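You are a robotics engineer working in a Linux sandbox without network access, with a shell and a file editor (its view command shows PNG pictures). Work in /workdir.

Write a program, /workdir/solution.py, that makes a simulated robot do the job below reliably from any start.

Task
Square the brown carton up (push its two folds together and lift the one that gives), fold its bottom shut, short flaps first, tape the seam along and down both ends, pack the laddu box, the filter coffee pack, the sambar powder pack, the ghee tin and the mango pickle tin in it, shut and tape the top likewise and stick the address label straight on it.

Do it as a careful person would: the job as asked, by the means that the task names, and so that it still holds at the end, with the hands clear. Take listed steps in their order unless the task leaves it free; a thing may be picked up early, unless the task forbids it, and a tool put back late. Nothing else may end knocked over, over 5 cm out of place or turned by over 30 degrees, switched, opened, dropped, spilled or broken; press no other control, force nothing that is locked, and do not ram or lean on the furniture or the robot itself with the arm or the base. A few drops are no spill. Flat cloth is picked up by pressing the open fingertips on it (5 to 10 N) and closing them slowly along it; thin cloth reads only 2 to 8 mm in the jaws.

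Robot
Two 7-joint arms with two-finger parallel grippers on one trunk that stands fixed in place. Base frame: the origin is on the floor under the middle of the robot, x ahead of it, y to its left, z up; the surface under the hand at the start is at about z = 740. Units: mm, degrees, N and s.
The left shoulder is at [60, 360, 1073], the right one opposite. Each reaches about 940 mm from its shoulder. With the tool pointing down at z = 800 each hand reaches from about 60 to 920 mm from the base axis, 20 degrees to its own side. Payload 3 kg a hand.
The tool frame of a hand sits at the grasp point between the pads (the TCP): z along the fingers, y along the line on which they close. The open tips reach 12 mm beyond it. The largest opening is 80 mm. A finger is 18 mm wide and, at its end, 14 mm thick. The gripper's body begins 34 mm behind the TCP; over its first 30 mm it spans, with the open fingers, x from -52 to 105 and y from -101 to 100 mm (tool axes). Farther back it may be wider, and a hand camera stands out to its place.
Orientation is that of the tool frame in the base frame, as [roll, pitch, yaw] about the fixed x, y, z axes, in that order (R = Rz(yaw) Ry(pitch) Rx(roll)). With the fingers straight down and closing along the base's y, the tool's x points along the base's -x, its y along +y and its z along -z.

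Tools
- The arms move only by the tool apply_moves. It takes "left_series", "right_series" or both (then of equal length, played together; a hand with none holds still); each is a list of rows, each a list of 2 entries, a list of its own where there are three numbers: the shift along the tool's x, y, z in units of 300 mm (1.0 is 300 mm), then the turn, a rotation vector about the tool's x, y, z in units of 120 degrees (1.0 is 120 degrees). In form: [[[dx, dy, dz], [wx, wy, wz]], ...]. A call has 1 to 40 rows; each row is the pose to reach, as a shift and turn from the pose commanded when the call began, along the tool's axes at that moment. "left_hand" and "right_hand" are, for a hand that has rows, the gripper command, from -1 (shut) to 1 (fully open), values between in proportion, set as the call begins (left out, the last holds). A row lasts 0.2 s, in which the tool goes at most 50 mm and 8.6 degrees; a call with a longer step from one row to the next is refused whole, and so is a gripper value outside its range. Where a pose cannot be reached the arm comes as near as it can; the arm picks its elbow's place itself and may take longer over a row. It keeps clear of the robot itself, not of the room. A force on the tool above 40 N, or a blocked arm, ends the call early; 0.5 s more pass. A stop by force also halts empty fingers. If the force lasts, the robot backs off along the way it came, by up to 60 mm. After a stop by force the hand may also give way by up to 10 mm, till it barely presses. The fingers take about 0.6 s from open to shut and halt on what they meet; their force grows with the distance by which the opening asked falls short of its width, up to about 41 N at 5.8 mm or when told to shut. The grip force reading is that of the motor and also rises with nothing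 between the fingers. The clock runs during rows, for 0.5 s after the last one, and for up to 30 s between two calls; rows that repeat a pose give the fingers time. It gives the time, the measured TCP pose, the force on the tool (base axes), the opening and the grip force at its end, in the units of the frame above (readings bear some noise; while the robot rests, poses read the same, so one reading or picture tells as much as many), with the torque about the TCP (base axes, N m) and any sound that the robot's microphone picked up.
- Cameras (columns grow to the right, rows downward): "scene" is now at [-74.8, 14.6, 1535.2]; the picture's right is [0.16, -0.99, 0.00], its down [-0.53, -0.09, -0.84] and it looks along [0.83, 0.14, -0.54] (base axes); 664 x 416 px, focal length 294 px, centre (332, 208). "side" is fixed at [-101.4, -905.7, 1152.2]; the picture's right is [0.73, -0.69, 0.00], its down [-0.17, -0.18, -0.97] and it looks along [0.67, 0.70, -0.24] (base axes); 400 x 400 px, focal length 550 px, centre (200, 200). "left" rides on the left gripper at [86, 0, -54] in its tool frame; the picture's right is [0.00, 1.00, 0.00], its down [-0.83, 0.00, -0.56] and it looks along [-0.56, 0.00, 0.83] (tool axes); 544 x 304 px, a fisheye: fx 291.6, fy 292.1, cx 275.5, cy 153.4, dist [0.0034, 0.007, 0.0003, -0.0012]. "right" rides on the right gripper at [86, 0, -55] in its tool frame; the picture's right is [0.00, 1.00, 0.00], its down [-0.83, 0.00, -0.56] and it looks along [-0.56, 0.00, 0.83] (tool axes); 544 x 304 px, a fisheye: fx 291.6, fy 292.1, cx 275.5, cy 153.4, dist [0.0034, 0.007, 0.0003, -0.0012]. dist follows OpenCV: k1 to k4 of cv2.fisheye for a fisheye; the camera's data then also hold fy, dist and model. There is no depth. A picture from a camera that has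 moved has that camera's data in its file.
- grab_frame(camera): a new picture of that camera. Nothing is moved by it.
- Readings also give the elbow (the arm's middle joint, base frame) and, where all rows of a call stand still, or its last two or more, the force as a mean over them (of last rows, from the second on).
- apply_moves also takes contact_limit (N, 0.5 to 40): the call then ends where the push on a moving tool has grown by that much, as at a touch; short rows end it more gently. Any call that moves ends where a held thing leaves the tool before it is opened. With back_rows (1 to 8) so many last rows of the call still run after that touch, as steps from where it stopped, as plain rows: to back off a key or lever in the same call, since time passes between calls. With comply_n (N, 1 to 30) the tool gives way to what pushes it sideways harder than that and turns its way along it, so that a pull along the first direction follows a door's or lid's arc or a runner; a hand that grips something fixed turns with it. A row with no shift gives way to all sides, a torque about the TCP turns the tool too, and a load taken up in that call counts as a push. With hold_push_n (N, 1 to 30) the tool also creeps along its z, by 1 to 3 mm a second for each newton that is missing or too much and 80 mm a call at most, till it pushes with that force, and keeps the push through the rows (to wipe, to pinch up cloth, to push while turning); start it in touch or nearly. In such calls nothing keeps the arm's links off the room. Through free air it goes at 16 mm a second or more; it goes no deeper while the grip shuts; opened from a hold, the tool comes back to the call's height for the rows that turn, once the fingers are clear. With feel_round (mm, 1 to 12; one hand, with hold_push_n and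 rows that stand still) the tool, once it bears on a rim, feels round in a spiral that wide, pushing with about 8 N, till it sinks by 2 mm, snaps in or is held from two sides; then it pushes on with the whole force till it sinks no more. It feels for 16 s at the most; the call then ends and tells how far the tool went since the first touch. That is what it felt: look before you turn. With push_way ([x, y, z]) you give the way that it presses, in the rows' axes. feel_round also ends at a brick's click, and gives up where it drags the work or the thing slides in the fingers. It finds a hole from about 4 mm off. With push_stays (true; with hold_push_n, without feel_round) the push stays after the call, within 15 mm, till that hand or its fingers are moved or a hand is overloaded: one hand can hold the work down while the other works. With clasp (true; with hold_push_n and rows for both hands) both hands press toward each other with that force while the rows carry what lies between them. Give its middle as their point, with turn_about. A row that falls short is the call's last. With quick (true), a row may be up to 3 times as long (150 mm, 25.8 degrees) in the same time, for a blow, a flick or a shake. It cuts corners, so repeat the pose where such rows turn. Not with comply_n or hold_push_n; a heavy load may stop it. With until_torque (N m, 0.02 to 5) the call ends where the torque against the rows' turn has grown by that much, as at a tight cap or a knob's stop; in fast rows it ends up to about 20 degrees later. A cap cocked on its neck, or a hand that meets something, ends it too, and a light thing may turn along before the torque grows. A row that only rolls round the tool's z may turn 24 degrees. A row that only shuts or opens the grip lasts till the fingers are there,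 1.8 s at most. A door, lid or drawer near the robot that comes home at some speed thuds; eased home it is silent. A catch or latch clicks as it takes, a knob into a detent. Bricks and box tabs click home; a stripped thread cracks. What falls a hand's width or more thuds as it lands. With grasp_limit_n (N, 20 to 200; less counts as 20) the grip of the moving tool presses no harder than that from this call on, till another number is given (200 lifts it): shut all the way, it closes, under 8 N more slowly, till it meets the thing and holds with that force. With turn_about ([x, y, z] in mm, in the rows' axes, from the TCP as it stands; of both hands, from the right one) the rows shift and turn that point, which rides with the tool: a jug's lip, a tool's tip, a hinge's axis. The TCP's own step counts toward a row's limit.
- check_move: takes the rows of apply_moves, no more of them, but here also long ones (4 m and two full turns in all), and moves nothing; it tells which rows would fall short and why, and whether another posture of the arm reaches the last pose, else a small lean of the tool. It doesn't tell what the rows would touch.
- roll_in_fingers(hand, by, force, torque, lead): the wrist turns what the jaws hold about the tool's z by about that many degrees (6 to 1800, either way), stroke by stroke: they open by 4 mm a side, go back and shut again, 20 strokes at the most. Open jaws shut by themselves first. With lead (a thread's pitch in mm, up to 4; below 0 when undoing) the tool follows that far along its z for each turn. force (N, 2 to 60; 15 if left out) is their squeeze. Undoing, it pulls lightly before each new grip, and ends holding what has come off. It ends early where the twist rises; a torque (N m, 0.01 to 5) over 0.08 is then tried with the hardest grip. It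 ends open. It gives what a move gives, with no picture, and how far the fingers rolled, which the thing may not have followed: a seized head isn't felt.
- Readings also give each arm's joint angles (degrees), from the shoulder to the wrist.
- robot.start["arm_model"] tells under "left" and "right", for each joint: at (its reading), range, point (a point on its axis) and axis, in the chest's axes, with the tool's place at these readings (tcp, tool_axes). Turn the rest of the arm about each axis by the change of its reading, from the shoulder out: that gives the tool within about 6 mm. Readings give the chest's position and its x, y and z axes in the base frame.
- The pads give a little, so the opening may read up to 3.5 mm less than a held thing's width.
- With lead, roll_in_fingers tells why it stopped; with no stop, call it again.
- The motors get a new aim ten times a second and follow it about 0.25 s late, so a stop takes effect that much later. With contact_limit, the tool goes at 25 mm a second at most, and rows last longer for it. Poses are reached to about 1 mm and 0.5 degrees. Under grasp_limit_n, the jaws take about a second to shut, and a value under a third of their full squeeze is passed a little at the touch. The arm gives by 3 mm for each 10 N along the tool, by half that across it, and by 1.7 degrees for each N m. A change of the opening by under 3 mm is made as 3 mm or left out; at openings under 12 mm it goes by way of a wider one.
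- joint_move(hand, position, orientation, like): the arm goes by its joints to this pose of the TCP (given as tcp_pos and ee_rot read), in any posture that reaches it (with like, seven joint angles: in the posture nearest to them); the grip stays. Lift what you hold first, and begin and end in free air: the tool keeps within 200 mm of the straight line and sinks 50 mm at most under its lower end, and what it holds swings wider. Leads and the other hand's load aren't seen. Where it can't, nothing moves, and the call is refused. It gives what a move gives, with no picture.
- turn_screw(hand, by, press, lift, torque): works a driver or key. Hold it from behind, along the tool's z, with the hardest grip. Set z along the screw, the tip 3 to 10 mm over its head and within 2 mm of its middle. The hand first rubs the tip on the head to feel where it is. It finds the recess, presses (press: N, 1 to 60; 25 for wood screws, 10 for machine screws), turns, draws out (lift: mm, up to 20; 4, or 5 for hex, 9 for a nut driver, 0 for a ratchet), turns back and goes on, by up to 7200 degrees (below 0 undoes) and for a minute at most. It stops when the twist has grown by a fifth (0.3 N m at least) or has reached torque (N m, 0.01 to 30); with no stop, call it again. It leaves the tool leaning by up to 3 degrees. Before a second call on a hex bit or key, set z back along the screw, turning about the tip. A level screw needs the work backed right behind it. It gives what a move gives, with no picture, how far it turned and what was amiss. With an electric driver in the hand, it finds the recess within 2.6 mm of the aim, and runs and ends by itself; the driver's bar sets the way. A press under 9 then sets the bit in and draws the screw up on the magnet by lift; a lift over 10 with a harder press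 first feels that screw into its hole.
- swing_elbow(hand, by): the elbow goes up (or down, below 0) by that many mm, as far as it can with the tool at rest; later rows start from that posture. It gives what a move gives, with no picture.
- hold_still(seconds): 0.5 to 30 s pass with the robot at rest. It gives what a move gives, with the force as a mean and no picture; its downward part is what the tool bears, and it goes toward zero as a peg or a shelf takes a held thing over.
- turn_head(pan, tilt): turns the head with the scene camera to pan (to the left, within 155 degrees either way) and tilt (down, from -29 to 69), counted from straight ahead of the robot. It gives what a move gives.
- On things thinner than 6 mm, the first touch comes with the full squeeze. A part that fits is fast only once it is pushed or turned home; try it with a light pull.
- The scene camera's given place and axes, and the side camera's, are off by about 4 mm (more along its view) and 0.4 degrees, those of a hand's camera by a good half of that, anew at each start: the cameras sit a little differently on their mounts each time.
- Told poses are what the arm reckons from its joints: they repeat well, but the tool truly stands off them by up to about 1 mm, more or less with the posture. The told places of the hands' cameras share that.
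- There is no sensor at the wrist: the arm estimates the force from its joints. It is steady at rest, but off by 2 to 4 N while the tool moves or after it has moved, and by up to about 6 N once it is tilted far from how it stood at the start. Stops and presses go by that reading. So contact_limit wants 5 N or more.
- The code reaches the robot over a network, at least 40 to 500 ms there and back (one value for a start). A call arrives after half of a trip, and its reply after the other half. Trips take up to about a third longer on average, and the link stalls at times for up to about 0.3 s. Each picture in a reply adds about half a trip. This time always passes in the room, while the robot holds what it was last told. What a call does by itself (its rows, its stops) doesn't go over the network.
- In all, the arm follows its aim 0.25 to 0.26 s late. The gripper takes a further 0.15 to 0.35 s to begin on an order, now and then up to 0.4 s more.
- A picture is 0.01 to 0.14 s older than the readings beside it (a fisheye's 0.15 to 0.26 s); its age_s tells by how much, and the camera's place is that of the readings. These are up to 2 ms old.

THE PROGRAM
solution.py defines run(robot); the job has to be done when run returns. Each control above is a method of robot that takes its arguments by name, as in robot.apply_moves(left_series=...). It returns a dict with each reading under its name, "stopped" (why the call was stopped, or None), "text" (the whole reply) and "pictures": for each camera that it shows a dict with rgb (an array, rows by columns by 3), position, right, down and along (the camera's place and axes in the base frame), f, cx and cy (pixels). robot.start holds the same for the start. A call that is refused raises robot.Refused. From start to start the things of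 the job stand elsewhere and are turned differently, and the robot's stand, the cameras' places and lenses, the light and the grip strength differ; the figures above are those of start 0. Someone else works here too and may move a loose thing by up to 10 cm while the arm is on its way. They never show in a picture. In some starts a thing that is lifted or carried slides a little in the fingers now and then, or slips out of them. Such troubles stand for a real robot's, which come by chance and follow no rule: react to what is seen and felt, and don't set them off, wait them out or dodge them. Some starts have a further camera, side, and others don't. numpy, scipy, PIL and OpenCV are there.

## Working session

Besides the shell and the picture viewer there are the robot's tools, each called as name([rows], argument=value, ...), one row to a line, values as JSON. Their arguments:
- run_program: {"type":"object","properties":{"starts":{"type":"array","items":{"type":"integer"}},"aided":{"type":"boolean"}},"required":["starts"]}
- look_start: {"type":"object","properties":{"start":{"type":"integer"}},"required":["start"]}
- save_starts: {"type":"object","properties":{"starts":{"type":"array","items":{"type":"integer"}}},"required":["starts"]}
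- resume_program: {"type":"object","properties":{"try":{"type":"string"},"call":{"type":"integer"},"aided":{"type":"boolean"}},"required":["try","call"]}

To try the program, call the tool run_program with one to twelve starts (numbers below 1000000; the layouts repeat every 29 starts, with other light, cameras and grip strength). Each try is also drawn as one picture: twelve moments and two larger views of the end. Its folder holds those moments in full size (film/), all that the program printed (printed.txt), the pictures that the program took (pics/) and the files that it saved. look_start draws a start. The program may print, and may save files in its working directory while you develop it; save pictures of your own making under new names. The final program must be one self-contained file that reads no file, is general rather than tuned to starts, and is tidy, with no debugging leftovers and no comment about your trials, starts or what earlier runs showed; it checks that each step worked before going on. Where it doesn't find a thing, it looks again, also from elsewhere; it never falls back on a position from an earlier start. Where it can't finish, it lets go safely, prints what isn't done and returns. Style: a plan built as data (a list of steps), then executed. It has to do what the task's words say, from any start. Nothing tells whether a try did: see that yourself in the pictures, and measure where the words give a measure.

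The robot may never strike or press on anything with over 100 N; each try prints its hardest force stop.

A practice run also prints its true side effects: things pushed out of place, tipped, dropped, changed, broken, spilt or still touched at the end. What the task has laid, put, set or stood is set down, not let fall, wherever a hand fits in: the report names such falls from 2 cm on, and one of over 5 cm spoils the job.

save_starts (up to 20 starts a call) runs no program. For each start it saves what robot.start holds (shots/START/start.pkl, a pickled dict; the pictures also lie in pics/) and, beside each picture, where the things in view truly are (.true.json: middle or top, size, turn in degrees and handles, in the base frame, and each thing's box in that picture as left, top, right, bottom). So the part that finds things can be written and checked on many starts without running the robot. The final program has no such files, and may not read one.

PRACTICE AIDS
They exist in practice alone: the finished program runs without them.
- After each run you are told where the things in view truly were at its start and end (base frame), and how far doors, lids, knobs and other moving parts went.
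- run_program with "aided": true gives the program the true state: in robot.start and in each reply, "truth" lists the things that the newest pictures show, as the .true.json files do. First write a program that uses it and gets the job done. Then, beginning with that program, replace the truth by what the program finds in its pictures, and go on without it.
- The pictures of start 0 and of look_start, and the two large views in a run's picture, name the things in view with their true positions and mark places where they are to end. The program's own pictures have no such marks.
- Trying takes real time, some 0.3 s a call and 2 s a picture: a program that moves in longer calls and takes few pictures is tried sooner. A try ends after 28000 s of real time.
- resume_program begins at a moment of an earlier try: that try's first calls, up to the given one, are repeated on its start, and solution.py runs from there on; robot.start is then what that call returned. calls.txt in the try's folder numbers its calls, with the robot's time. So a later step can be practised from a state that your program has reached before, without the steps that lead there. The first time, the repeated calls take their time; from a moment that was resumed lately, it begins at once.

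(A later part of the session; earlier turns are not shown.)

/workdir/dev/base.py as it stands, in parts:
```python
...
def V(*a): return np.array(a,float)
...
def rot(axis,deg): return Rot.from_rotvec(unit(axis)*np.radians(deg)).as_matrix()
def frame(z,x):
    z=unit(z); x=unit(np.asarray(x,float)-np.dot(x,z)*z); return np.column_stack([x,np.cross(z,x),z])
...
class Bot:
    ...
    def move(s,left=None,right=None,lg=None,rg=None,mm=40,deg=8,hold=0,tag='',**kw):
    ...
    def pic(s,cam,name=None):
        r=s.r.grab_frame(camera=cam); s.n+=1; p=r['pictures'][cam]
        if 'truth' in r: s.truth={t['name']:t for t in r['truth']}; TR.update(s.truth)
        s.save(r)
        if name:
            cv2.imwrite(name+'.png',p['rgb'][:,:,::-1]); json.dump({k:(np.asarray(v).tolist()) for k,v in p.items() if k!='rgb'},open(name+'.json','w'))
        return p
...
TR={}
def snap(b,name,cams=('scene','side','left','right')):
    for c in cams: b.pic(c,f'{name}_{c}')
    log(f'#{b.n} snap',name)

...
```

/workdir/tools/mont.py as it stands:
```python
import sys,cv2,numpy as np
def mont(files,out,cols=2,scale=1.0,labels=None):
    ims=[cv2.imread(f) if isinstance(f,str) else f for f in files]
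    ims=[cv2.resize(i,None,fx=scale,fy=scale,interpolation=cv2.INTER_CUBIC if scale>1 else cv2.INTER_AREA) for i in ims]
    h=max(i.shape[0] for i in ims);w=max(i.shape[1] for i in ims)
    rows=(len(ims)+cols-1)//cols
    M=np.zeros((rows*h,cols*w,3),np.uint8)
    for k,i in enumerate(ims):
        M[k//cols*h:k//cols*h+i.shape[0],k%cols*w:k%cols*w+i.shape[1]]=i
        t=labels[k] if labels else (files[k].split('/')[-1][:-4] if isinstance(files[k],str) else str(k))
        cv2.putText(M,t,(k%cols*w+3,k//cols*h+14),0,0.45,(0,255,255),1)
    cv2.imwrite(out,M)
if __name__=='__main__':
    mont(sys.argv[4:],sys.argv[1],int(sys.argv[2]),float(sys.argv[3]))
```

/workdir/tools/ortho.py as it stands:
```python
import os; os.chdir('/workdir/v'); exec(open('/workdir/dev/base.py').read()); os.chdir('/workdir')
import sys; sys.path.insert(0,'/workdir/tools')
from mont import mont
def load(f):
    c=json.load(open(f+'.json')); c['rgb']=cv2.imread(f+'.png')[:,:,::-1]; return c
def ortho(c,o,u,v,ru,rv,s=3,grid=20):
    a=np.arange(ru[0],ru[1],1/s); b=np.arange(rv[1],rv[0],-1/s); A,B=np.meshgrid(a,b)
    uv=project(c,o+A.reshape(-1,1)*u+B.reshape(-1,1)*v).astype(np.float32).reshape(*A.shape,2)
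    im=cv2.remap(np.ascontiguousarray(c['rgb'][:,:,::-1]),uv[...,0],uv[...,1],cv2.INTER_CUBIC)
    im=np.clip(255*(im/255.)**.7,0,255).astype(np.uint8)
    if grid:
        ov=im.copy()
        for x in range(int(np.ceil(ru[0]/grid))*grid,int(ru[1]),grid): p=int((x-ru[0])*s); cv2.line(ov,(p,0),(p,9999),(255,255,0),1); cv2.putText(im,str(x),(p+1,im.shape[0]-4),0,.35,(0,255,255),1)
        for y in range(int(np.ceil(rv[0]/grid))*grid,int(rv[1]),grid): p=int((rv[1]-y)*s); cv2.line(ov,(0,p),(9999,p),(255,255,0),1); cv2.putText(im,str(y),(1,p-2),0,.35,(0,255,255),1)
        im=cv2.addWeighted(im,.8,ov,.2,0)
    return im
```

```bash
cd /workdir; ls; cat mk.sh lg.sh show.sh; cat dev/base.py; cat dev/sq.py
```

```text
__pycache__
dev
lg.sh
mk.sh
pics
runs
shots
show.sh
solution.py
start0
tools
v
#!/bin/bash
cd /workdir; cat dev/base.py $(for f in "$@"; do echo dev/$f.py; done) > solution.py; python3 -m py_compile solution.py
#!/bin/bash
cd /workdir; R=$(ls -d runs/* | tail -1); cat ${RUN:-$R}/log.txt
#!/bin/bash
# show.sh name... : montage of the newest run's snapshots
cd /workdir; R=$(ls -d runs/* | tail -1); R=${RUN:-$R}; F=""; for n in "$@"; do F="$F $(ls $R/${n}_*.png $R/${n}.png 2>/dev/null)"; done
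python3 tools/mont.py v/a.png ${COLS:-2} ${SC:-1} $F
import time, json
import numpy as np, cv2
from scipy.spatial.transform import Rotation as Rot
np.set_printoptions(precision=1, suppress=True, linewidth=200)
X,Y,Z=np.eye(3)
def V(*a): return np.array(a,float)
def unit(v): v=np.asarray(v,float); return v/np.linalg.norm(v)
def rot(axis,deg): return Rot.from_rotvec(unit(axis)*np.radians(deg)).as_matrix()
def frame(z,x):
    z=unit(z); x=unit(np.asarray(x,float)-np.dot(x,z)*z); return np.column_stack([x,np.cross(z,x),z])
DOWN=frame(-Z,-X)
def ang(A,B): return np.degrees(Rot.from_matrix(A.T@B).magnitude())
def pose_of(r,h): return np.array(r[h+'_tcp_pos'],float),Rot.from_euler('xyz',r[h+'_ee_rot'],degrees=True).as_matrix()
def lerp(a,b,t):
    w=Rot.from_matrix(a[1].T@b[1]).as_rotvec()
    return a[0]+(b[0]-a[0])*t, a[1]@Rot.from_rotvec(w*t).as_matrix()
LOG=open('log.txt','w')
def log(*a,**k): print(*a,file=LOG,flush=True)
def angs(r):
    T={t['name']:t for t in r.get('truth',[])}; TR.update(T); c=T.get('brown carton')
    s=f"C{np.array(c['centre']).astype(int).tolist()} y{c['yaw']:.0f} t{c['tilt']} " if c else ''
    return s+' '.join(''.join(w[0] for w in n.split()[2:])+f"={t['now']:.0f}" for n,t in sorted(T.items()) if 'now' in t and abs(t['now'])>.9 and 'back wall' not in n and not('right wall' in n and 'brown carton left wall' in T))
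def ii(a): return '['+','.join(str(int(round(x))) for x in a)+']'
class Bot:
    def __init__(s,robot):
        s.r=robot; s.last=robot.start; s.cmd={h:pose_of(robot.start,h) for h in('left','right')}; s.n=0; s.showq=False; s.strict=True; s.mem={}
        s.arm={h:Arm(robot.start,h) for h in s.cmd} if 'arm_model' in robot.start else None
        if robot.start['clock']>0:
            import glob,pickle
            for f in sorted(glob.glob('/workdir/runs/*/states.pkl'))[::-1]:
                hit=None
                with open(f,'rb') as fh:
                    try:
                        while True:
                            key,st=pickle.load(fh)
                            if key==s.key(robot.start): hit=st
                    except EOFError: pass
                if hit: s.cmd,s.n,s.mem=hit[:3]; TR.update(hit[3]); log('resumed',f,s.n); break
            else: log('NO STATE')
    def key(s,r): return (r.get('clock'),tuple(r.get('left_tcp_pos',())),tuple(r.get('right_tcp_pos',())))
    def save(s,r):
        import pickle
        with open('states.pkl','ab') as fh: pickle.dump((s.key(r),(s.cmd,s.n,s.mem,TR)),fh)
    def pose(s,h): return pose_of(s.last,h)
    def rows(s,h,poses):
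        p0,R0=s.cmd[h]
        return [[(R0.T@(p-p0)/300).tolist(),(np.degrees(Rot.from_matrix(R0.T@R).as_rotvec())/120).tolist()] for p,R in poses]
    def move(s,left=None,right=None,lg=None,rg=None,mm=40,deg=8,hold=0,tag='',**kw):
        ways={h:(w if isinstance(w,list) else [w]) for h,w in(('left',left),('right',right)) if w is not None}
        n=max(len(w) for w in ways.values())
        for h in ways: ways[h]=[s.cmd[h]]+ways[h]+[ways[h][-1]]*(n-len(ways[h]))
        seq={h:[] for h in ways}
        for i in range(n):
            k=max(1,*[int(np.ceil(max(np.linalg.norm(w[i+1][0]-w[i][0])/mm,ang(w[i][1],w[i+1][1])/deg)-1e-6)) for w in ways.values()])
            for h,w in ways.items(): seq[h]+=[lerp(w[i],w[i+1],(j+1)/k) for j in range(k)]
        for h in seq: seq[h]+=[seq[h][-1]]*hold
        N=len(next(iter(seq.values())))
        for a in range(0,N,40):
            args=dict(kw)
            for h in seq: args[h+'_series']=s.rows(h,seq[h][a:a+40])
            if lg is not None: args['left_hand']=float(lg)/40-1
            if rg is not None: args['right_hand']=float(rg)/40-1
            t=time.time(); r=s.r.apply_moves(**args); s.last=r; s.n+=1
            line=f"#{s.n} {tag}"
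            for h in seq:
                s.cmd[h]=seq[h][a:a+40][-1]
                p,R=s.pose(h); e=np.linalg.norm(p-s.cmd[h][0]); ea=ang(R,s.cmd[h][1])
                line+=f" {h[0].upper()}{ii(p)}"+(f" e{ii(p-s.cmd[h][0])}/{ea:.0f}" if e>2 or ea>1.5 else '')+(f" F{ii(r[h+'_force'])}" if np.linalg.norm(r[h+'_force'])>3 else '')+(f" w{r[h+'_grip_width']:.1f}" if (lg,rg)[h=='right'] is not None else '')+(f" q{ii(r[h+'_joint angles'])}" if s.showq or ea>4 else '')
                if r['stopped'] or 'hold_push_n' in kw or 'comply_n' in kw: s.cmd[h]=(p,R)
            log(line,'|',angs(r),(r['stopped'] or '')[:75]); s.save(r)
            extra=[l for l in r['text'].split('\n') if not l.startswith(('clock','left_','right_','chest','head','pictures','truth','left joints','right joints','stops so','stopped in'))]
            if extra: log('   ',extra)
            if 'out of reach' in r['text'] and s.strict: snap(s,'fail'); raise SystemError('reach')
            if r['stopped']: break
        return r
    def grip(s,left=None,right=None,hold=3,**kw):
        return s.move(left=s.cmd['left'] if left is not None else None,right=s.cmd['right'] if right is not None else None,lg=left,rg=right,hold=hold,**kw)
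    def pic(s,cam,name=None):
        r=s.r.grab_frame(camera=cam); s.n+=1; p=r['pictures'][cam]
        if 'truth' in r: s.truth={t['name']:t for t in r['truth']}; TR.update(s.truth)
        s.save(r)
        if name:
            cv2.imwrite(name+'.png',p['rgb'][:,:,::-1]); json.dump({k:(np.asarray(v).tolist()) for k,v in p.items() if k!='rgb'},open(name+'.json','w'))
        return p
CAM_P=V(86,0,-54.5); CAM_R=np.column_stack([Y,V(-.826,0,-.5635),V(-.5635,0,.826)])
def look_pose(eye,target,up):
    a=unit(np.asarray(target,float)-eye); d=unit(-(np.asarray(up,float)-np.dot(up,a)*a)); C=np.column_stack([np.cross(d,a),d,a]); R=C@CAM_R.T
    R=Rot.from_matrix(R).as_matrix()
    return np.asarray(eye,float)-R@CAM_P,R
class Arm:
    def __init__(s,start,h):
        m=start['arm_model'][h]; C=np.array(start['chest axes']).T; c=np.array(start['chest position'])
        s.at=np.array(m['at']); s.lim=np.array(m['range']); s.pt=np.array(m['point'])@C.T+c; s.ax=np.array(m['axis'])@C.T
        s.ax/=np.linalg.norm(s.ax,axis=1)[:,None]; s.tcp=C@m['tcp']+c; s.R=Rot.from_matrix(C@np.array(m['tool_axes']).T).as_matrix()
    def fk(s,q):
        Rs=Rot.from_rotvec(s.ax*np.radians(q-s.at)[:,None]).as_matrix(); R=np.eye(3); t=np.zeros(3); P=[];A=[]
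        for i in range(7):
            P.append(R@s.pt[i]+t); A.append(R@s.ax[i]); t=t+R@(s.pt[i]-Rs[i]@s.pt[i]); R=R@Rs[i]
        return R@s.tcp+t,R@s.R,np.array(P),np.array(A)
    def ik(s,pose,q,n=40):
        q=np.array(q,float); mid=s.lim.mean(1); mid[[1,3,5]]=10,100,75
        for k in range(n):
            p,R,P,A=s.fk(q); e=np.r_[(pose[0]-p)/300,Rot.from_matrix(pose[1]@R.T).as_rotvec()]
            if k>3 and np.linalg.norm(e)<1e-3: break
            J=np.vstack([np.cross(A,p-P).T/300,A.T]); Ji=J.T@np.linalg.inv(J@J.T+1e-3*np.eye(6))
            pull=-np.radians(q-mid)*V(.3,0,1,0,.2,.2,.05)*(0.3 if k<n-10 else 0)
            d=Ji@e+(np.eye(7)-Ji@J)@pull; d*=min(1,.3/max(1e-9,np.abs(d).max()))
            q=np.clip(q+np.degrees(d),s.lim[:,0],s.lim[:,1])
            q[3]=max(q[3],27)
        p,R,_,_=s.fk(q)
        return q,np.linalg.norm(p-pose[0])+3*ang(R,pose[1])
def project(c,P):
    d=np.atleast_2d(P)-np.array(c['position']); x=d@np.array(c['right']); y=d@np.array(c['down']); z=d@np.array(c['along'])
    if c.get('model')=='fisheye':
        r=np.hypot(x,y)+1e-9; t=np.arctan2(r,z); k=c['dist']; td=t*(1+k[0]*t**2+k[1]*t**4+k[2]*t**6+k[3]*t**8)
        return np.c_[c['cx']+c['f']*td*x/r,c['cy']+c['fy']*td*y/r]
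    return np.c_[c['cx']+c['f']*x/z,c['cy']+c['f']*y/z]
def rays(c,uv):
    uv=np.atleast_2d(np.asarray(uv,float)); x=(uv[:,0]-c['cx'])/c['f']; y=(uv[:,1]-c['cy'])/c.get('fy',c['f']); z=np.ones(len(x))
    if c.get('model')=='fisheye':
        td=np.hypot(x,y)+1e-9; t=td.copy(); k=c['dist']
        for _ in range(5): t=td/(1+k[0]*t**2+k[1]*t**4+k[2]*t**6+k[3]*t**8)
        x,y,z=np.sin(t)*x/td,np.sin(t)*y/td,np.cos(t)
    d=np.c_[x,y,z]@np.array([c['right'],c['down'],c['along']]); return d/np.linalg.norm(d,axis=1)[:,None]
def on_plane(c,uv,o,n=Z):
    d=rays(c,uv); p=np.array(c['position']); o=Z*o if np.isscalar(o) else o
    return p+d*(((o-p)@n)/(d@n))[:,None]
TR={}
def snap(b,name,cams=('scene','side','left','right')):
    for c in cams: b.pic(c,f'{name}_{c}')
    log(f'#{b.n} snap',name)

def T(n): return TR['brown carton'+(' '+n if n else '')]
def TC(n): return np.array(T(n)['centre'])
def tipose(x,y,z,side,tilt):
    R=rot(X,-side*tilt)@frame(-Z,Y*side)
    return V(x,y,z)-R@V(-9,0,0),R
def both(x,th,sq,B,a=None):
    t=np.radians(th); d=np.sqrt(220**2+150**2+2*220*150*np.cos(t)); a0=np.arcsin(150*np.sin(t)/d); c=t-a0
    k=max(0,1-th/40); a=a0+c*k if a is None else np.radians(a); c=t-a
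    tl=np.clip(np.degrees(c)-36,0,50); trr=np.clip(np.degrees(a)-30,0,50)*(th>50)
    return tipose(x,B+220*np.cos(a)-sq,754+220*np.sin(a),1,tl),tipose(x,B-150*np.cos(c)+sq,754+150*np.sin(c),-1,trr)
def path(b,ps,**kw): return b.move(left=[p[0] for p in ps],right=[p[1] for p in ps],**kw)
def square(b,thmax=130):
    x=715
    L,R=both(x,0,-12,-175)
    b.move(left=(L[0]+100*Z,L[1]),right=(R[0]+100*Z,R[1]),lg=50,rg=50)
    path(b,[((L[0]+15*Z,L[1]),(R[0]+15*Z,R[1]))]); path(b,[(L,R)],mm=5)
    path(b,[both(x,0,14,-175)],mm=5)
    path(b,[both(x,th,sq,-175) for th,sq in ((4,14),(8,12),(12,9),(16,6),(22,3))],mm=4)
    path(b,[both(x-(th-20)*.5,th,-1,-175-(th-20)*.5) for th in range(30,91,10)],mm=10)
    x=680;B=-210
    for th in range(100,thmax+1,10): path(b,[both(x,th,-2,B)],mm=8,deg=4)
    snap(b,'a',('side','scene'))
    path(b,[both(x,th,-2,B) for th in range(thmax-10,59,-10)],mm=10,deg=5)
    path(b,[both(x,60,-2,B,a) for a in (20,15,10,7)],mm=6,deg=5)
    L,R=both(x,60,-2,B,7)
    b.move(left=(L[0]+V(0,15,0),L[1]),mm=3)
    b.move(left=(L[0]+V(0,30,100),L[1]),right=[(R[0]+V(0,-30,-15),R[1]),(R[0]+V(0,-50,60),R[1])],mm=15)
    b.move(left=(V(600,250,1000),DOWN),right=(V(600,-350,1000),DOWN))
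    snap(b,'b',('side','scene'))
```

```bash
cd /workdir; ls dev tools runs; cat dev/e4.py; cat tools/k.py; cat runs/012_start19/calls.txt | head -40
```

```text
dev:
base.py
e1.py
e2.py
e3.py
e4.py
e5.py
e6.py
sq.py

runs:
003_start4
004_start19
005_start19
006_start19
007_start19
008_start19
009_start19
010_start19
011_start19
012_start19

tools:
k.py
mont.py
ortho.py
GU=58
ROLLER=V(-(237-GU),-35,0)   # tool frame
def gun(c,nose,pitch):
    """tool pose with roller centre at c; nose = horizontal direction, pitch = handle raised"""
    n=unit(nose); u=n*np.cos(np.radians(pitch))-Z*np.sin(np.radians(pitch)); R=frame(np.cross(Z,n),-u)
    return c-R@ROLLER,R
def gt(b):
    t=[t for t in b.last['truth'] if 'gun' in t['name']]
    if t: p,R=b.pose('right'); log('   gun',t[0]['centre'],t[0]['yaw'],t[0]['tilt'],'in tool',R.T@(np.array(t[0]['centre'])-p),R.T@(np.array(t[0]['handles'][0])-p))
def run(robot):
    b=Bot(robot); b.showq=True
    u=rot(Z,10)@X; P=V(655,-530,769)+GU*u; R=frame(-Z,-u)
    b.move(right=(P+100*Z,R),rg=50,left=(V(600,300,1000),DOWN),lg=0); b.pic('right')
    b.move(right=(P,R),mm=20); b.grip(right=0); b.pic('right','g0'); gt(b)
    b.move(right=(P+30*Z,R),mm=10); gt(b)
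    b.move(right=(P+200*Z,R),mm=20); gt(b)
    b.move(right=gun(V(800,-250,860),X,30),deg=5); gt(b)
    b.move(right=gun(V(800,-250,800),X,45),deg=5); gt(b)
    b.move(left=look_pose(V(700,0,900),V(760,-250,800),-Z)); snap(b,'a',('left','right','side'))
    gt(b)
    b.move(left=[(V(700,-40,860),DOWN),(V(700,-40,775),DOWN)])
    b.move(left=(V(700,-40,758),DOWN),mm=3)
    for z in (775,770,766,763,760,757):
        b.move(right=gun(V(800,-250,z),X,45),mm=5); gt(b)
    for x in (790,760,720,680):
        b.move(right=gun(V(x,-250,757),X,45),mm=10); gt(b)
    snap(b,'b',('scene','right','side'))
    for z in (770,790,820):
        b.move(right=gun(V(680,-250,z),X,45),mm=5); gt(b)
    snap(b,'c',('scene','right','side'))
exec(open('/workdir/tools/ortho.py').read())
import pickle
st=pickle.load(open('/workdir/shots/19/start.pkl','rb'))
ARM={h:Arm(st,h) for h in('left','right')}
def follow(h,poses,q=None,show=True):
    a=ARM[h]; q=a.at if q is None else q; cur=a.fk(q)[:2]; worst=0
    for P in poses:
        k=int(max(np.linalg.norm(P[0]-cur[0])/40,ang(P[1],cur[1])/10))+1; w=0
        for j in range(k):
            q,e=a.ik(lerp(cur,P,(j+1)/k),q,14); w=max(w,e)
        q,e=a.ik(P,q,30)
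        cur=P; worst=max(worst,e)
        if show: print(h,ii(P[0]),'z',np.round(P[1][:,2],2).tolist(),'q',ii(q),f'e={e:.0f} way={w:.0f}')
    return q,worst
def allsol(h,P,n=30):
    a=ARM[h]; rng=np.random.default_rng(0); out=[]
    for i in range(n):
        q,e=a.ik(P,rng.uniform(a.lim[:,0]*.6,a.lim[:,1]*.8),60)
        if e<2 and not any(np.abs(q-o).max()<15 for o in out): out.append(q)
    return [ii(q) for q in out]
1 0.1 s grab_frame
2 3.3 s apply_moves
3 4.5 s apply_moves
4 5.8 s apply_moves
5 7.6 s apply_moves
6 11.6 s apply_moves
7 15.3 s apply_moves
8 16.5 s apply_moves
9 17.7 s apply_moves
10 18.9 s apply_moves
11 20.2 s apply_moves
12 20.3 s grab_frame
13 20.4 s grab_frame
14 24.5 s apply_moves
15 27.7 s apply_moves
16 29.4 s apply_moves
17 32.6 s apply_moves
18 35.7 s apply_moves
19 35.8 s grab_frame
20 35.9 s grab_frame
21 42.8 s apply_moves
```

View /workdir/start0/pics/000_scene.png

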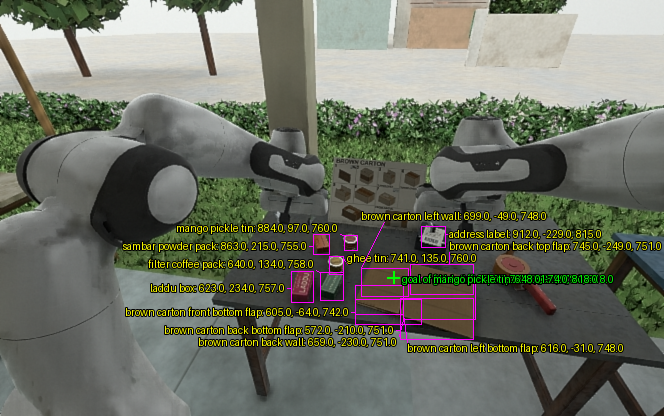

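```bash
cd /workdir; ./lg.sh; COLS=2 SC=1 ./show.sh a b; ls v; ls runs/012_start19 runs/012_start19/film
```

```text
#2  L[715,67,853] w50.1 R[715,-346,853] w50.1 | C[715, -65, 742] y-90 t0 lw=2 
#3  L[715,66,769] F[0,2,2] R[715,-345,769] | C[715, -65, 742] y-90 t0 lw=2 
#4  L[715,67,754] R[715,-345,755] | C[715, -65, 742] y-90 t0 lw=2 
#5  L[717,53,754] e[2,13,0]/1 F[-2,24,4] R[716,-334,754] e[0,-14,0]/1 F[1,-25,0] | C[717, -65, 742] y-90 t0 lw=2 
#6  L[716,47,809] e[0,3,-1]/0 F[-2,10,2] R[715,-333,772] e[0,-3,-1]/0 F[-1,-6,-1] | C[716, -68, 770] y-90 t14 lw=23 
#7  L[680,-18,874] R[680,-305,877] F[-1,-3,0] | C[680, -121, 804] y-90 t34 lw=93 
#8  L[680,-24,883] R[680,-290,886] F[-1,-3,-1] | C[680, -125, 809] y-90 t37 lw=103 
#9  L[680,-31,890] R[680,-272,893] F[-1,-2,-2] | C[680, -129, 813] y-90 t40 lw=113 
#10  L[680,-37,895] R[680,-252,899] | C[680, -132, 816] y-90 t43 lw=124 
#11  L[680,-40,897] R[680,-228,902] | C[681, -133, 818] y-90 t45 lw=134 
#13 snap a
#14  L[680,4,843] R[680,-342,843] | C[680, -98, 742] y-90 t0 lw=64 
#15  L[680,20,778] R[680,-311,874] | C[680, -98, 742] y-90 t0 lw=64 
#16  L[680,34,778] | C[680, -98, 742] y-90 t0 lw=64 
#17  L[680,50,878] R[680,-361,933] | C[680, -98, 742] y-90 t0 lw=64 
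#18  L[600,251,1000] R[600,-350,999] | C[680, -98, 742] y-90 t0 rw=64 
#20 snap b
#21  L[600,250,1000] | C[680, -98, 742] y-90 t0 rw=64 
{'name': 'brown carton', 'centre': [680.0, -98.0, 742.0]}
{'name': 'brown carton inside'}
{'name': 'brown carton back bottom flap', 'centre': [591.0, -163.0, 881.0], 'pivot': [629.0, -163.0, 881.0], 'now': 0.1}
{'name': 'brown carton right bottom flap', 'centre': [595.0, -242.0, 810.0], 'pivot': [633.0, -242.0, 810.0], 'now': 0.0}
{'name': 'brown carton back wall', 'centre': [680.0, -163.0, 881.0], 'pivot': [680.0, -273.0, 879.0], 'now': 115.7}
{'name': 'brown carton right wall', 'centre': [680.0, -242.0, 811.0], 'pivot': [680.0, -208.0, 744.0], 'now': 64.3}
{'name': 'brown carton back top flap', 'centre': [769.0, -163.0, 881.0], 'pivot': [731.0, -163.0, 881.0], 'now': 0.1}
{'name': 'brown carton front bottom flap', 'centre': [591.0, -98.0, 742.0], 'pivot': [629.0, -98.0, 742.0], 'now': -0.0}
{'name': 'brown carton left bottom flap', 'centre': [595.0, -19.0, 812.0], 'pivot': [633.0, -19.0, 812.0], 'now': 0.0}
{'name': 'brown carton left wall', 'centre': [680.0, -19.0, 812.0], 'pivot': [680.0, -53.0, 879.0], 'now': 64.3}
{'name': 'brown carton left top flap', 'centre': [765.0, -19.0, 812.0], 'pivot': [727.0, -19.0, 812.0], 'now': 0.0}
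{'name': 'brown carton right top flap', 'centre': [765.0, -242.0, 810.0], 'pivot': [727.0, -242.0, 810.0], 'now': 0.0}
{'name': 'brown carton front top flap', 'centre': [769.0, -98.0, 742.0], 'pivot': [731.0, -98.0, 742.0], 'now': -0.0}
a.png
b.png
c.png
log.txt
runs/012_start19:
a_scene.json
a_scene.png
a_side.json
a_side.png
b_scene.json
b_scene.png
b_side.json
b_side.png
calls.txt
film
film.png
log.txt
pics
printed.txt
solution.py
states.pkl

runs/012_start19/film:
00_0s.png
01_0s.png
02_6s.png
03_12s.png
04_18s.png
05_20s.png
06_20s.png
07_28s.png
08_36s.png
09_36s.png
10_43s.png
11_43s.png
```

View /workdir/v/a.png

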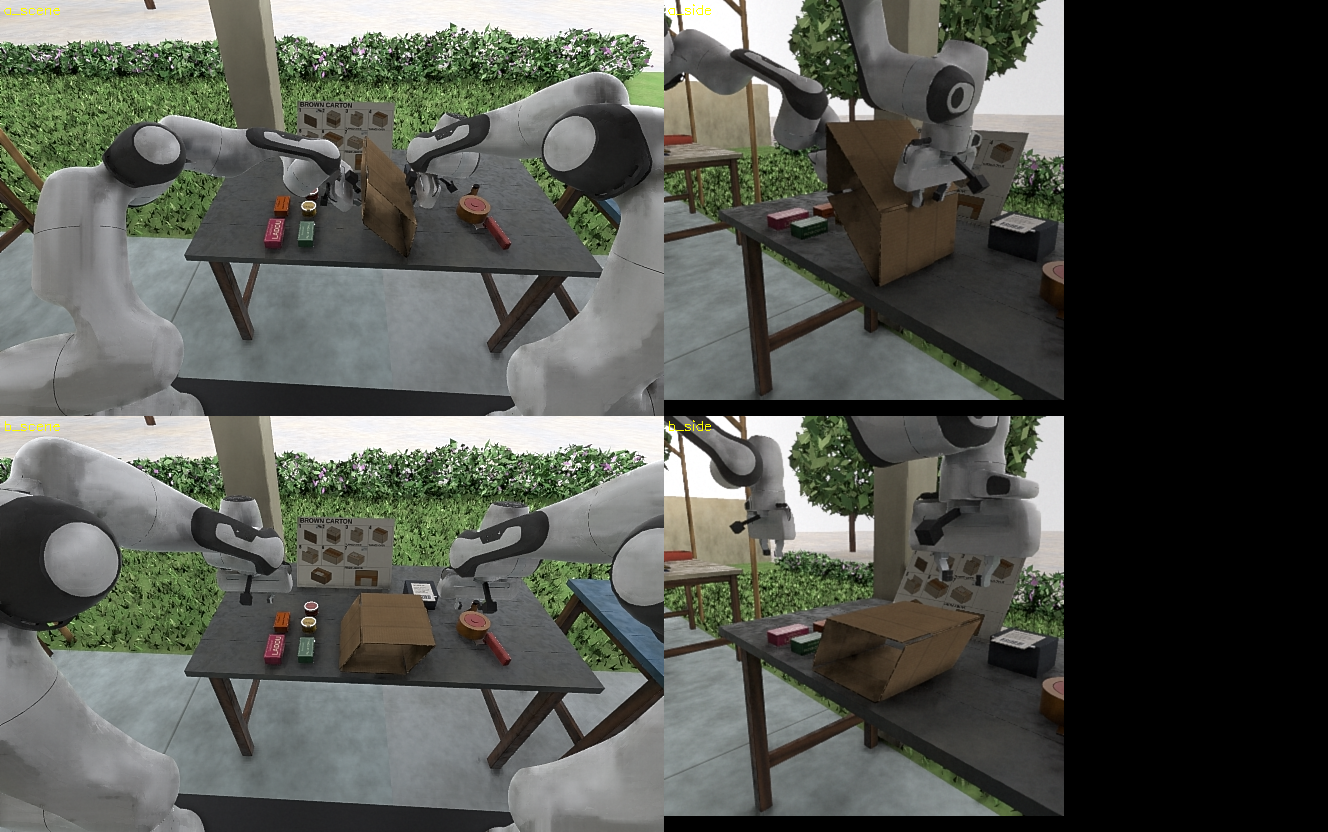

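```bash
cd /workdir; cat > dev/sq.py <<'EOF'

def T(n): return TR['brown carton'+(' '+n if n else '')]
def TC(n): return np.array(T(n)['centre'])
def tipose(x,y,z,side,tilt):
    R=rot(X,-side*tilt)@frame(-Z,Y*side)
    return V(x,y,z)-R@V(-9,0,0),R
def both(x,th,sq,B,a=None):
    t=np.radians(th); d=np.sqrt(220**2+150**2+2*220*150*np.cos(t)); a0=np.arcsin(150*np.sin(t)/d); c=t-a0
    k=max(0,1-th/40); a=a0+c*k if a is None else np.radians(a); c=t-a
    tl=np.clip(np.degrees(c)-36,0,50); trr=np.clip(np.degrees(a)-30,0,50)*(th>50)
    return tipose(x,B+220*np.cos(a)-sq,754+220*np.sin(a),1,tl),tipose(x,B-150*np.cos(c)+sq,754+150*np.sin(c),-1,trr)
def path(b,ps,**kw): return b.move(left=[p[0] for p in ps],right=[p[1] for p in ps],**kw)
def square(b,thmax=130):
    x=715
    L,R=both(x,0,-12,-175)
    b.move(left=(L[0]+100*Z,L[1]),right=(R[0]+100*Z,R[1]),lg=50,rg=50); b.pic('side')
    path(b,[((L[0]+15*Z,L[1]),(R[0]+15*Z,R[1]))]); path(b,[(L,R)],mm=5)
    path(b,[both(x,0,14,-175)],mm=5)
    path(b,[both(x,th,sq,-175) for th,sq in ((4,14),(8,12),(12,9),(16,6),(22,3))],mm=4)
    path(b,[both(x-(th-20)*.3,th,-1,-175-(th-20)*1.0) for th in range(30,91,10)],mm=10)
    x=694;B=-245
    for th in range(100,thmax+1,10): path(b,[both(x,th,-2,B,min(45,35+(th-90)*.4))],mm=8,deg=4)
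    snap(b,'a',('side','scene'))
    for th,a in ((135,38),(120,30),(108,23),(100,19)): path(b,[both(x,th,-2,B,a)],mm=8,deg=4)
    L,R=b.cmd['left'],b.cmd['right']
    b.move(left=(L[0]+V(0,10,0),L[1]),mm=3)
    b.move(left=(L[0]+V(0,25,0),L[1]),mm=3)
    b.move(left=(L[0]+V(0,60,30),L[1]),right=(R[0]+V(0,-40,20),R[1]),mm=15)
    snap(b,'b',('side','scene'))
EOF
cat > dev/e6.py <<'EOF'
def run(robot):
    b=Bot(robot); square(b,140)
EOF
./mk.sh sq e6
```

```text
(no output)
```

run_program(starts=[19], aided=true)

```text
start 19: the program ran to its end; ended at 33 s after 23 calls; force stops 0; side effects: none; picture: runs/013_start19/film.png
truly, at the start (base frame, mm): brown carton middle [715.0, -65.0, 742.0], turned -90.0 degrees; laddu box middle [630.0, 240.0, 757.0], turned 2.0 degrees; brown carton inside top [670.0, -65.0, 818.0], turned -90.0 degrees; filter coffee pack middle [630.0, 130.0, 758.0], turned 2.0 degrees; sambar powder pack middle [775.0, 240.0, 755.0], turned 2.0 degrees; ghee tin middle [755.0, 135.0, 760.0], turned -90.0 degrees; mango pickle tin middle [850.0, 135.0, 760.0], turned -90.0 degrees; address label middle [920.0, -310.0, 815.0], turned -90.0 degrees; brown carton back bottom flap middle [626.0, -215.0, 751.0], turned to 0.0 degrees (shut 90.0, open 0.0); brown carton right bottom flap middle [630.0, -250.0, 744.0], turned to -0.0 degrees (shut 90.0, open 0.0); brown carton back wall middle [715.0, -215.0, 751.0], turned to 178.0 degrees (shut 90.0, open 0.0); brown carton right wall middle [715.0, -251.0, 744.0], turned to 2.0 degrees (shut 90.0, open 0.0); brown carton back top flap middle [804.0, -215.0, 751.0], turned to 0.0 degrees (shut 90.0, open 0.0); brown carton front bottom flap middle [626.0, -65.0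, 742.0], turned to 0.0 degrees (shut 90.0, open 0.0); brown carton left bottom flap middle [630.0, -30.0, 748.0], turned to 0.0 degrees (shut 90.0, open 0.0); red tape gun middle [744.0, -496.0, 769.0], turned 10.0 degrees
truly, at the end (base frame, mm): brown carton middle [694.0, -126.0, 742.0], turned -90.0 degrees; laddu box middle [630.0, 240.0, 757.0], turned 2.0 degrees; brown carton inside top [649.0, -126.0, 819.0], turned -90.0 degrees; filter coffee pack middle [630.0, 130.0, 758.0], turned 2.0 degrees; sambar powder pack middle [775.0, 240.0, 755.0], turned 2.0 degrees; ghee tin middle [755.0, 135.0, 760.0], turned -90.0 degrees; mango pickle tin middle [850.0, 135.0, 760.0], turned -90.0 degrees; address label middle [920.0, -310.0, 815.0], turned -90.0 degrees; brown carton left wall middle [694.0, -30.0, 817.0], turned to 77.5 degrees (shut 90.0, open 0.0); brown carton left top flap middle [779.0, -30.0, 817.0], turned to 0.0 degrees (shut 90.0, open 0.0); brown carton left bottom flap middle [609.0, -30.0, 817.0], turned to 0.0 degrees (shut 90.0, open 0.0); brown carton right wall middle [694.0, -254.0, 817.0], turned to 77.5 degrees (shut 90.0, open 0.0); brown carton right top flap middle [779.0, -254.0, 816.0], turned to -0.0 degrees (shut 90.0, open 0.0); brown carton right bottom flap middle [609.0, -254.0, 816.0], turned to -0.0 degrees (shut 90.0, open 0.0); brown carton back wall middle [694.0, -158.0, 892.0], turned to 102.5 degrees (shut 90.0, open 0.0); brown carton back top flap middle [783.0, -158.0, 892.0], turned to 0.1 degrees (shut 90.0, open 0.0)
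truly, parts that move: brown carton back bottom flap turns from 90 (shut) to 0 (open) degrees: 0 at the start, 0 to 0 on the way, 0 at the end; brown carton right bottom flap turns from 90 (shut) to 0 (open) degrees: -0 at the start, -0 to -0 on the way, -0 at the end; brown carton back wall turns from 90 (shut) to 0 (open) degrees: 178 at the start, 45 to 178 on the way, 102.5 at the end; brown carton right wall turns from 90 (shut) to 0 (open) degrees: 2 at the start, 2 to 135 on the way, 77.5 at the end; brown carton back top flap turns from 90 (shut) to 0 (open) degrees: 0 at the start, 0 to 0.1 on the way, 0.1 at the end; brown carton front bottom flap turns from 90 (shut) to 0 (open) degrees: 0 at the start, 0 to 0 on the way, 0 at the end; brown carton left bottom flap turns from 90 (shut) to 0 (open) degrees: 0 at the start, 0 to 0 on the way, 0 at the end; brown carton left wall turns from 90 (shut) to 0 (open) degrees: 2 at the start, 2 to 135 on the way, 77.5 at the end
```

```bash
cd /workdir; ./lg.sh; COLS=4 SC=.7 ./show.sh a b
```

```text
#1  L[715,67,854] w50.1 R[716,-347,854] w50.1 | C[715, -65, 742] y-90 t0 lw=2 
#3  L[715,66,769] R[715,-345,768] | C[715, -65, 742] y-90 t0 lw=2 
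#4  L[715,67,753] R[715,-345,755] | C[715, -65, 742] y-90 t0 lw=2 
#5  L[718,53,754] e[3,13,0]/1 F[-1,26,5] R[716,-334,754] e[0,-14,0]/1 F[0,-26,0] | C[717, -65, 742] y-90 t0 lw=2 
#6  L[716,47,809] e[1,4,-1]/0 F[1,10,1] R[715,-333,772] e[0,-3,-1]/0 F[-1,-6,-1] | C[715, -68, 769] y-90 t14 lw=23 
#7  L[694,-53,875] R[694,-340,878] | C[695, -156, 804] y-90 t34 lw=93 
#8  L[694,-63,889] F[-1,3,-1] R[694,-329,884] | C[694, -161, 812] y-90 t39 lw=102 
#9  L[694,-74,899] R[694,-314,891] | C[695, -168, 818] y-90 t43 lw=113 
#10  L[694,-80,904] R[694,-295,897] | C[695, -170, 821] y-90 t46 lw=124 
#11  L[694,-81,903] R[694,-268,901] | C[694, -171, 821] y-90 t47 lw=135 
#12  L[699,-69,904] e[5,13,1]/0 F[-2,22,1] R[695,-255,901] e[1,-12,0]/1 F[-2,-23,-1] | C[699, -158, 822] y-90 t47 lw=135 
#14 snap a
#15  L[696,-57,882] e[2,7,-1]/0 F[-2,11,1] R[695,-243,903] e[1,-5,1]/0 F[-1,-10,0] | C[696, -157, 811] y-90 t39 lw=135 
#16  L[695,-46,857] R[694,-256,904] | C[695, -155, 799] y-90 t31 lw=124 
#17  L[695,-34,833] R[694,-269,903] | C[694, -150, 786] y-90 t24 lw=112 
#18  L[694,-28,819] R[694,-280,902] | C[694, -147, 779] y-90 t20 lw=104 
#19  L[694,-18,819] | C[694, -137, 779] y-90 t20 lw=100 
#20  L[694,-3,819] | C[694, -126, 742] y-90 t0 lw=78 
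#21  L[694,32,849] R[694,-319,922] | C[694, -126, 742] y-90 t0 lw=78 
#23 snap b
```

View /workdir/v/a.png

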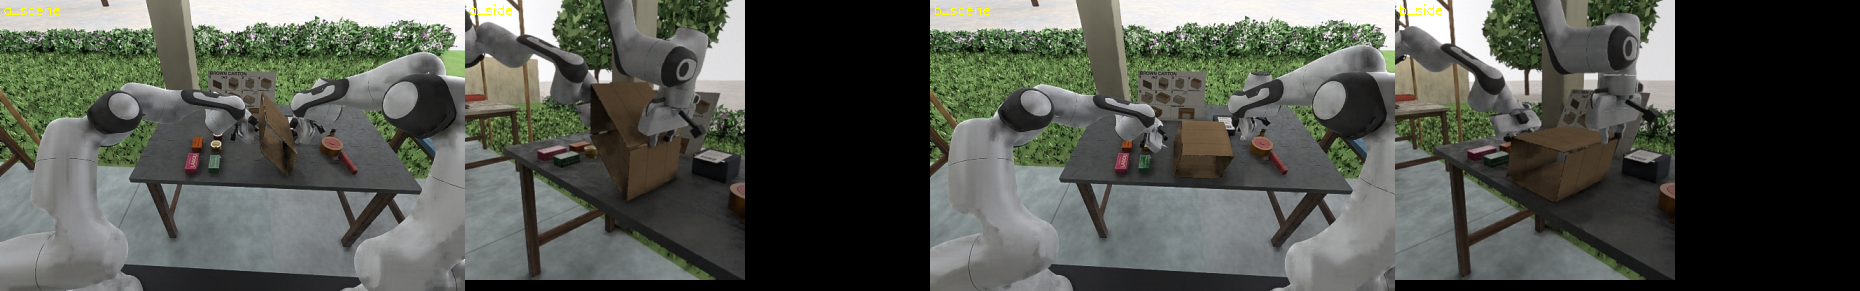

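```bash
cd /workdir; cat > dev/e6.py <<'EOF'
def run(robot):
    b=Bot(robot); x=694;B=-245
    b.move(left=b.cmd['left'],hold=79)
    for th,a in ((135,38),(120,30),(108,23),(100,19)): path(b,[both(x,th,-2,B,a)],mm=8,deg=4)
    L,R=b.cmd['left'],b.cmd['right']
    b.move(left=(L[0]+V(0,10,0),L[1]),mm=3)
    b.move(left=(L[0]+V(0,25,0),L[1]),mm=3)
    b.move(left=(L[0]+V(0,60,30),L[1]),right=(R[0]+V(0,-40,20),R[1]),mm=15)
    b.move(left=b.cmd['left'],hold=79)
EOF
./mk.sh sq e6; cat runs/013_start19/calls.txt | tr '\n' ';'
```

```text
1 3.1 s apply_moves;2 3.2 s grab_frame;3 4.7 s apply_moves;4 5.9 s apply_moves;5 7.7 s apply_moves;6 11.7 s apply_moves;7 16.2 s apply_moves;8 17.4 s apply_moves;9 18.6 s apply_moves;10 19.8 s apply_moves;11 21.2 s apply_moves;12 22.7 s apply_moves;13 22.8 s grab_frame;14 23.0 s grab_frame;15 24.5 s apply_moves;16 25.9 s apply_moves;17 27.3 s apply_moves;18 28.4 s apply_moves;19 29.8 s apply_moves;20 31.4 s apply_moves;21 32.8 s apply_moves;22 32.9 s grab_frame;23 33.1 s grab_frame;
```

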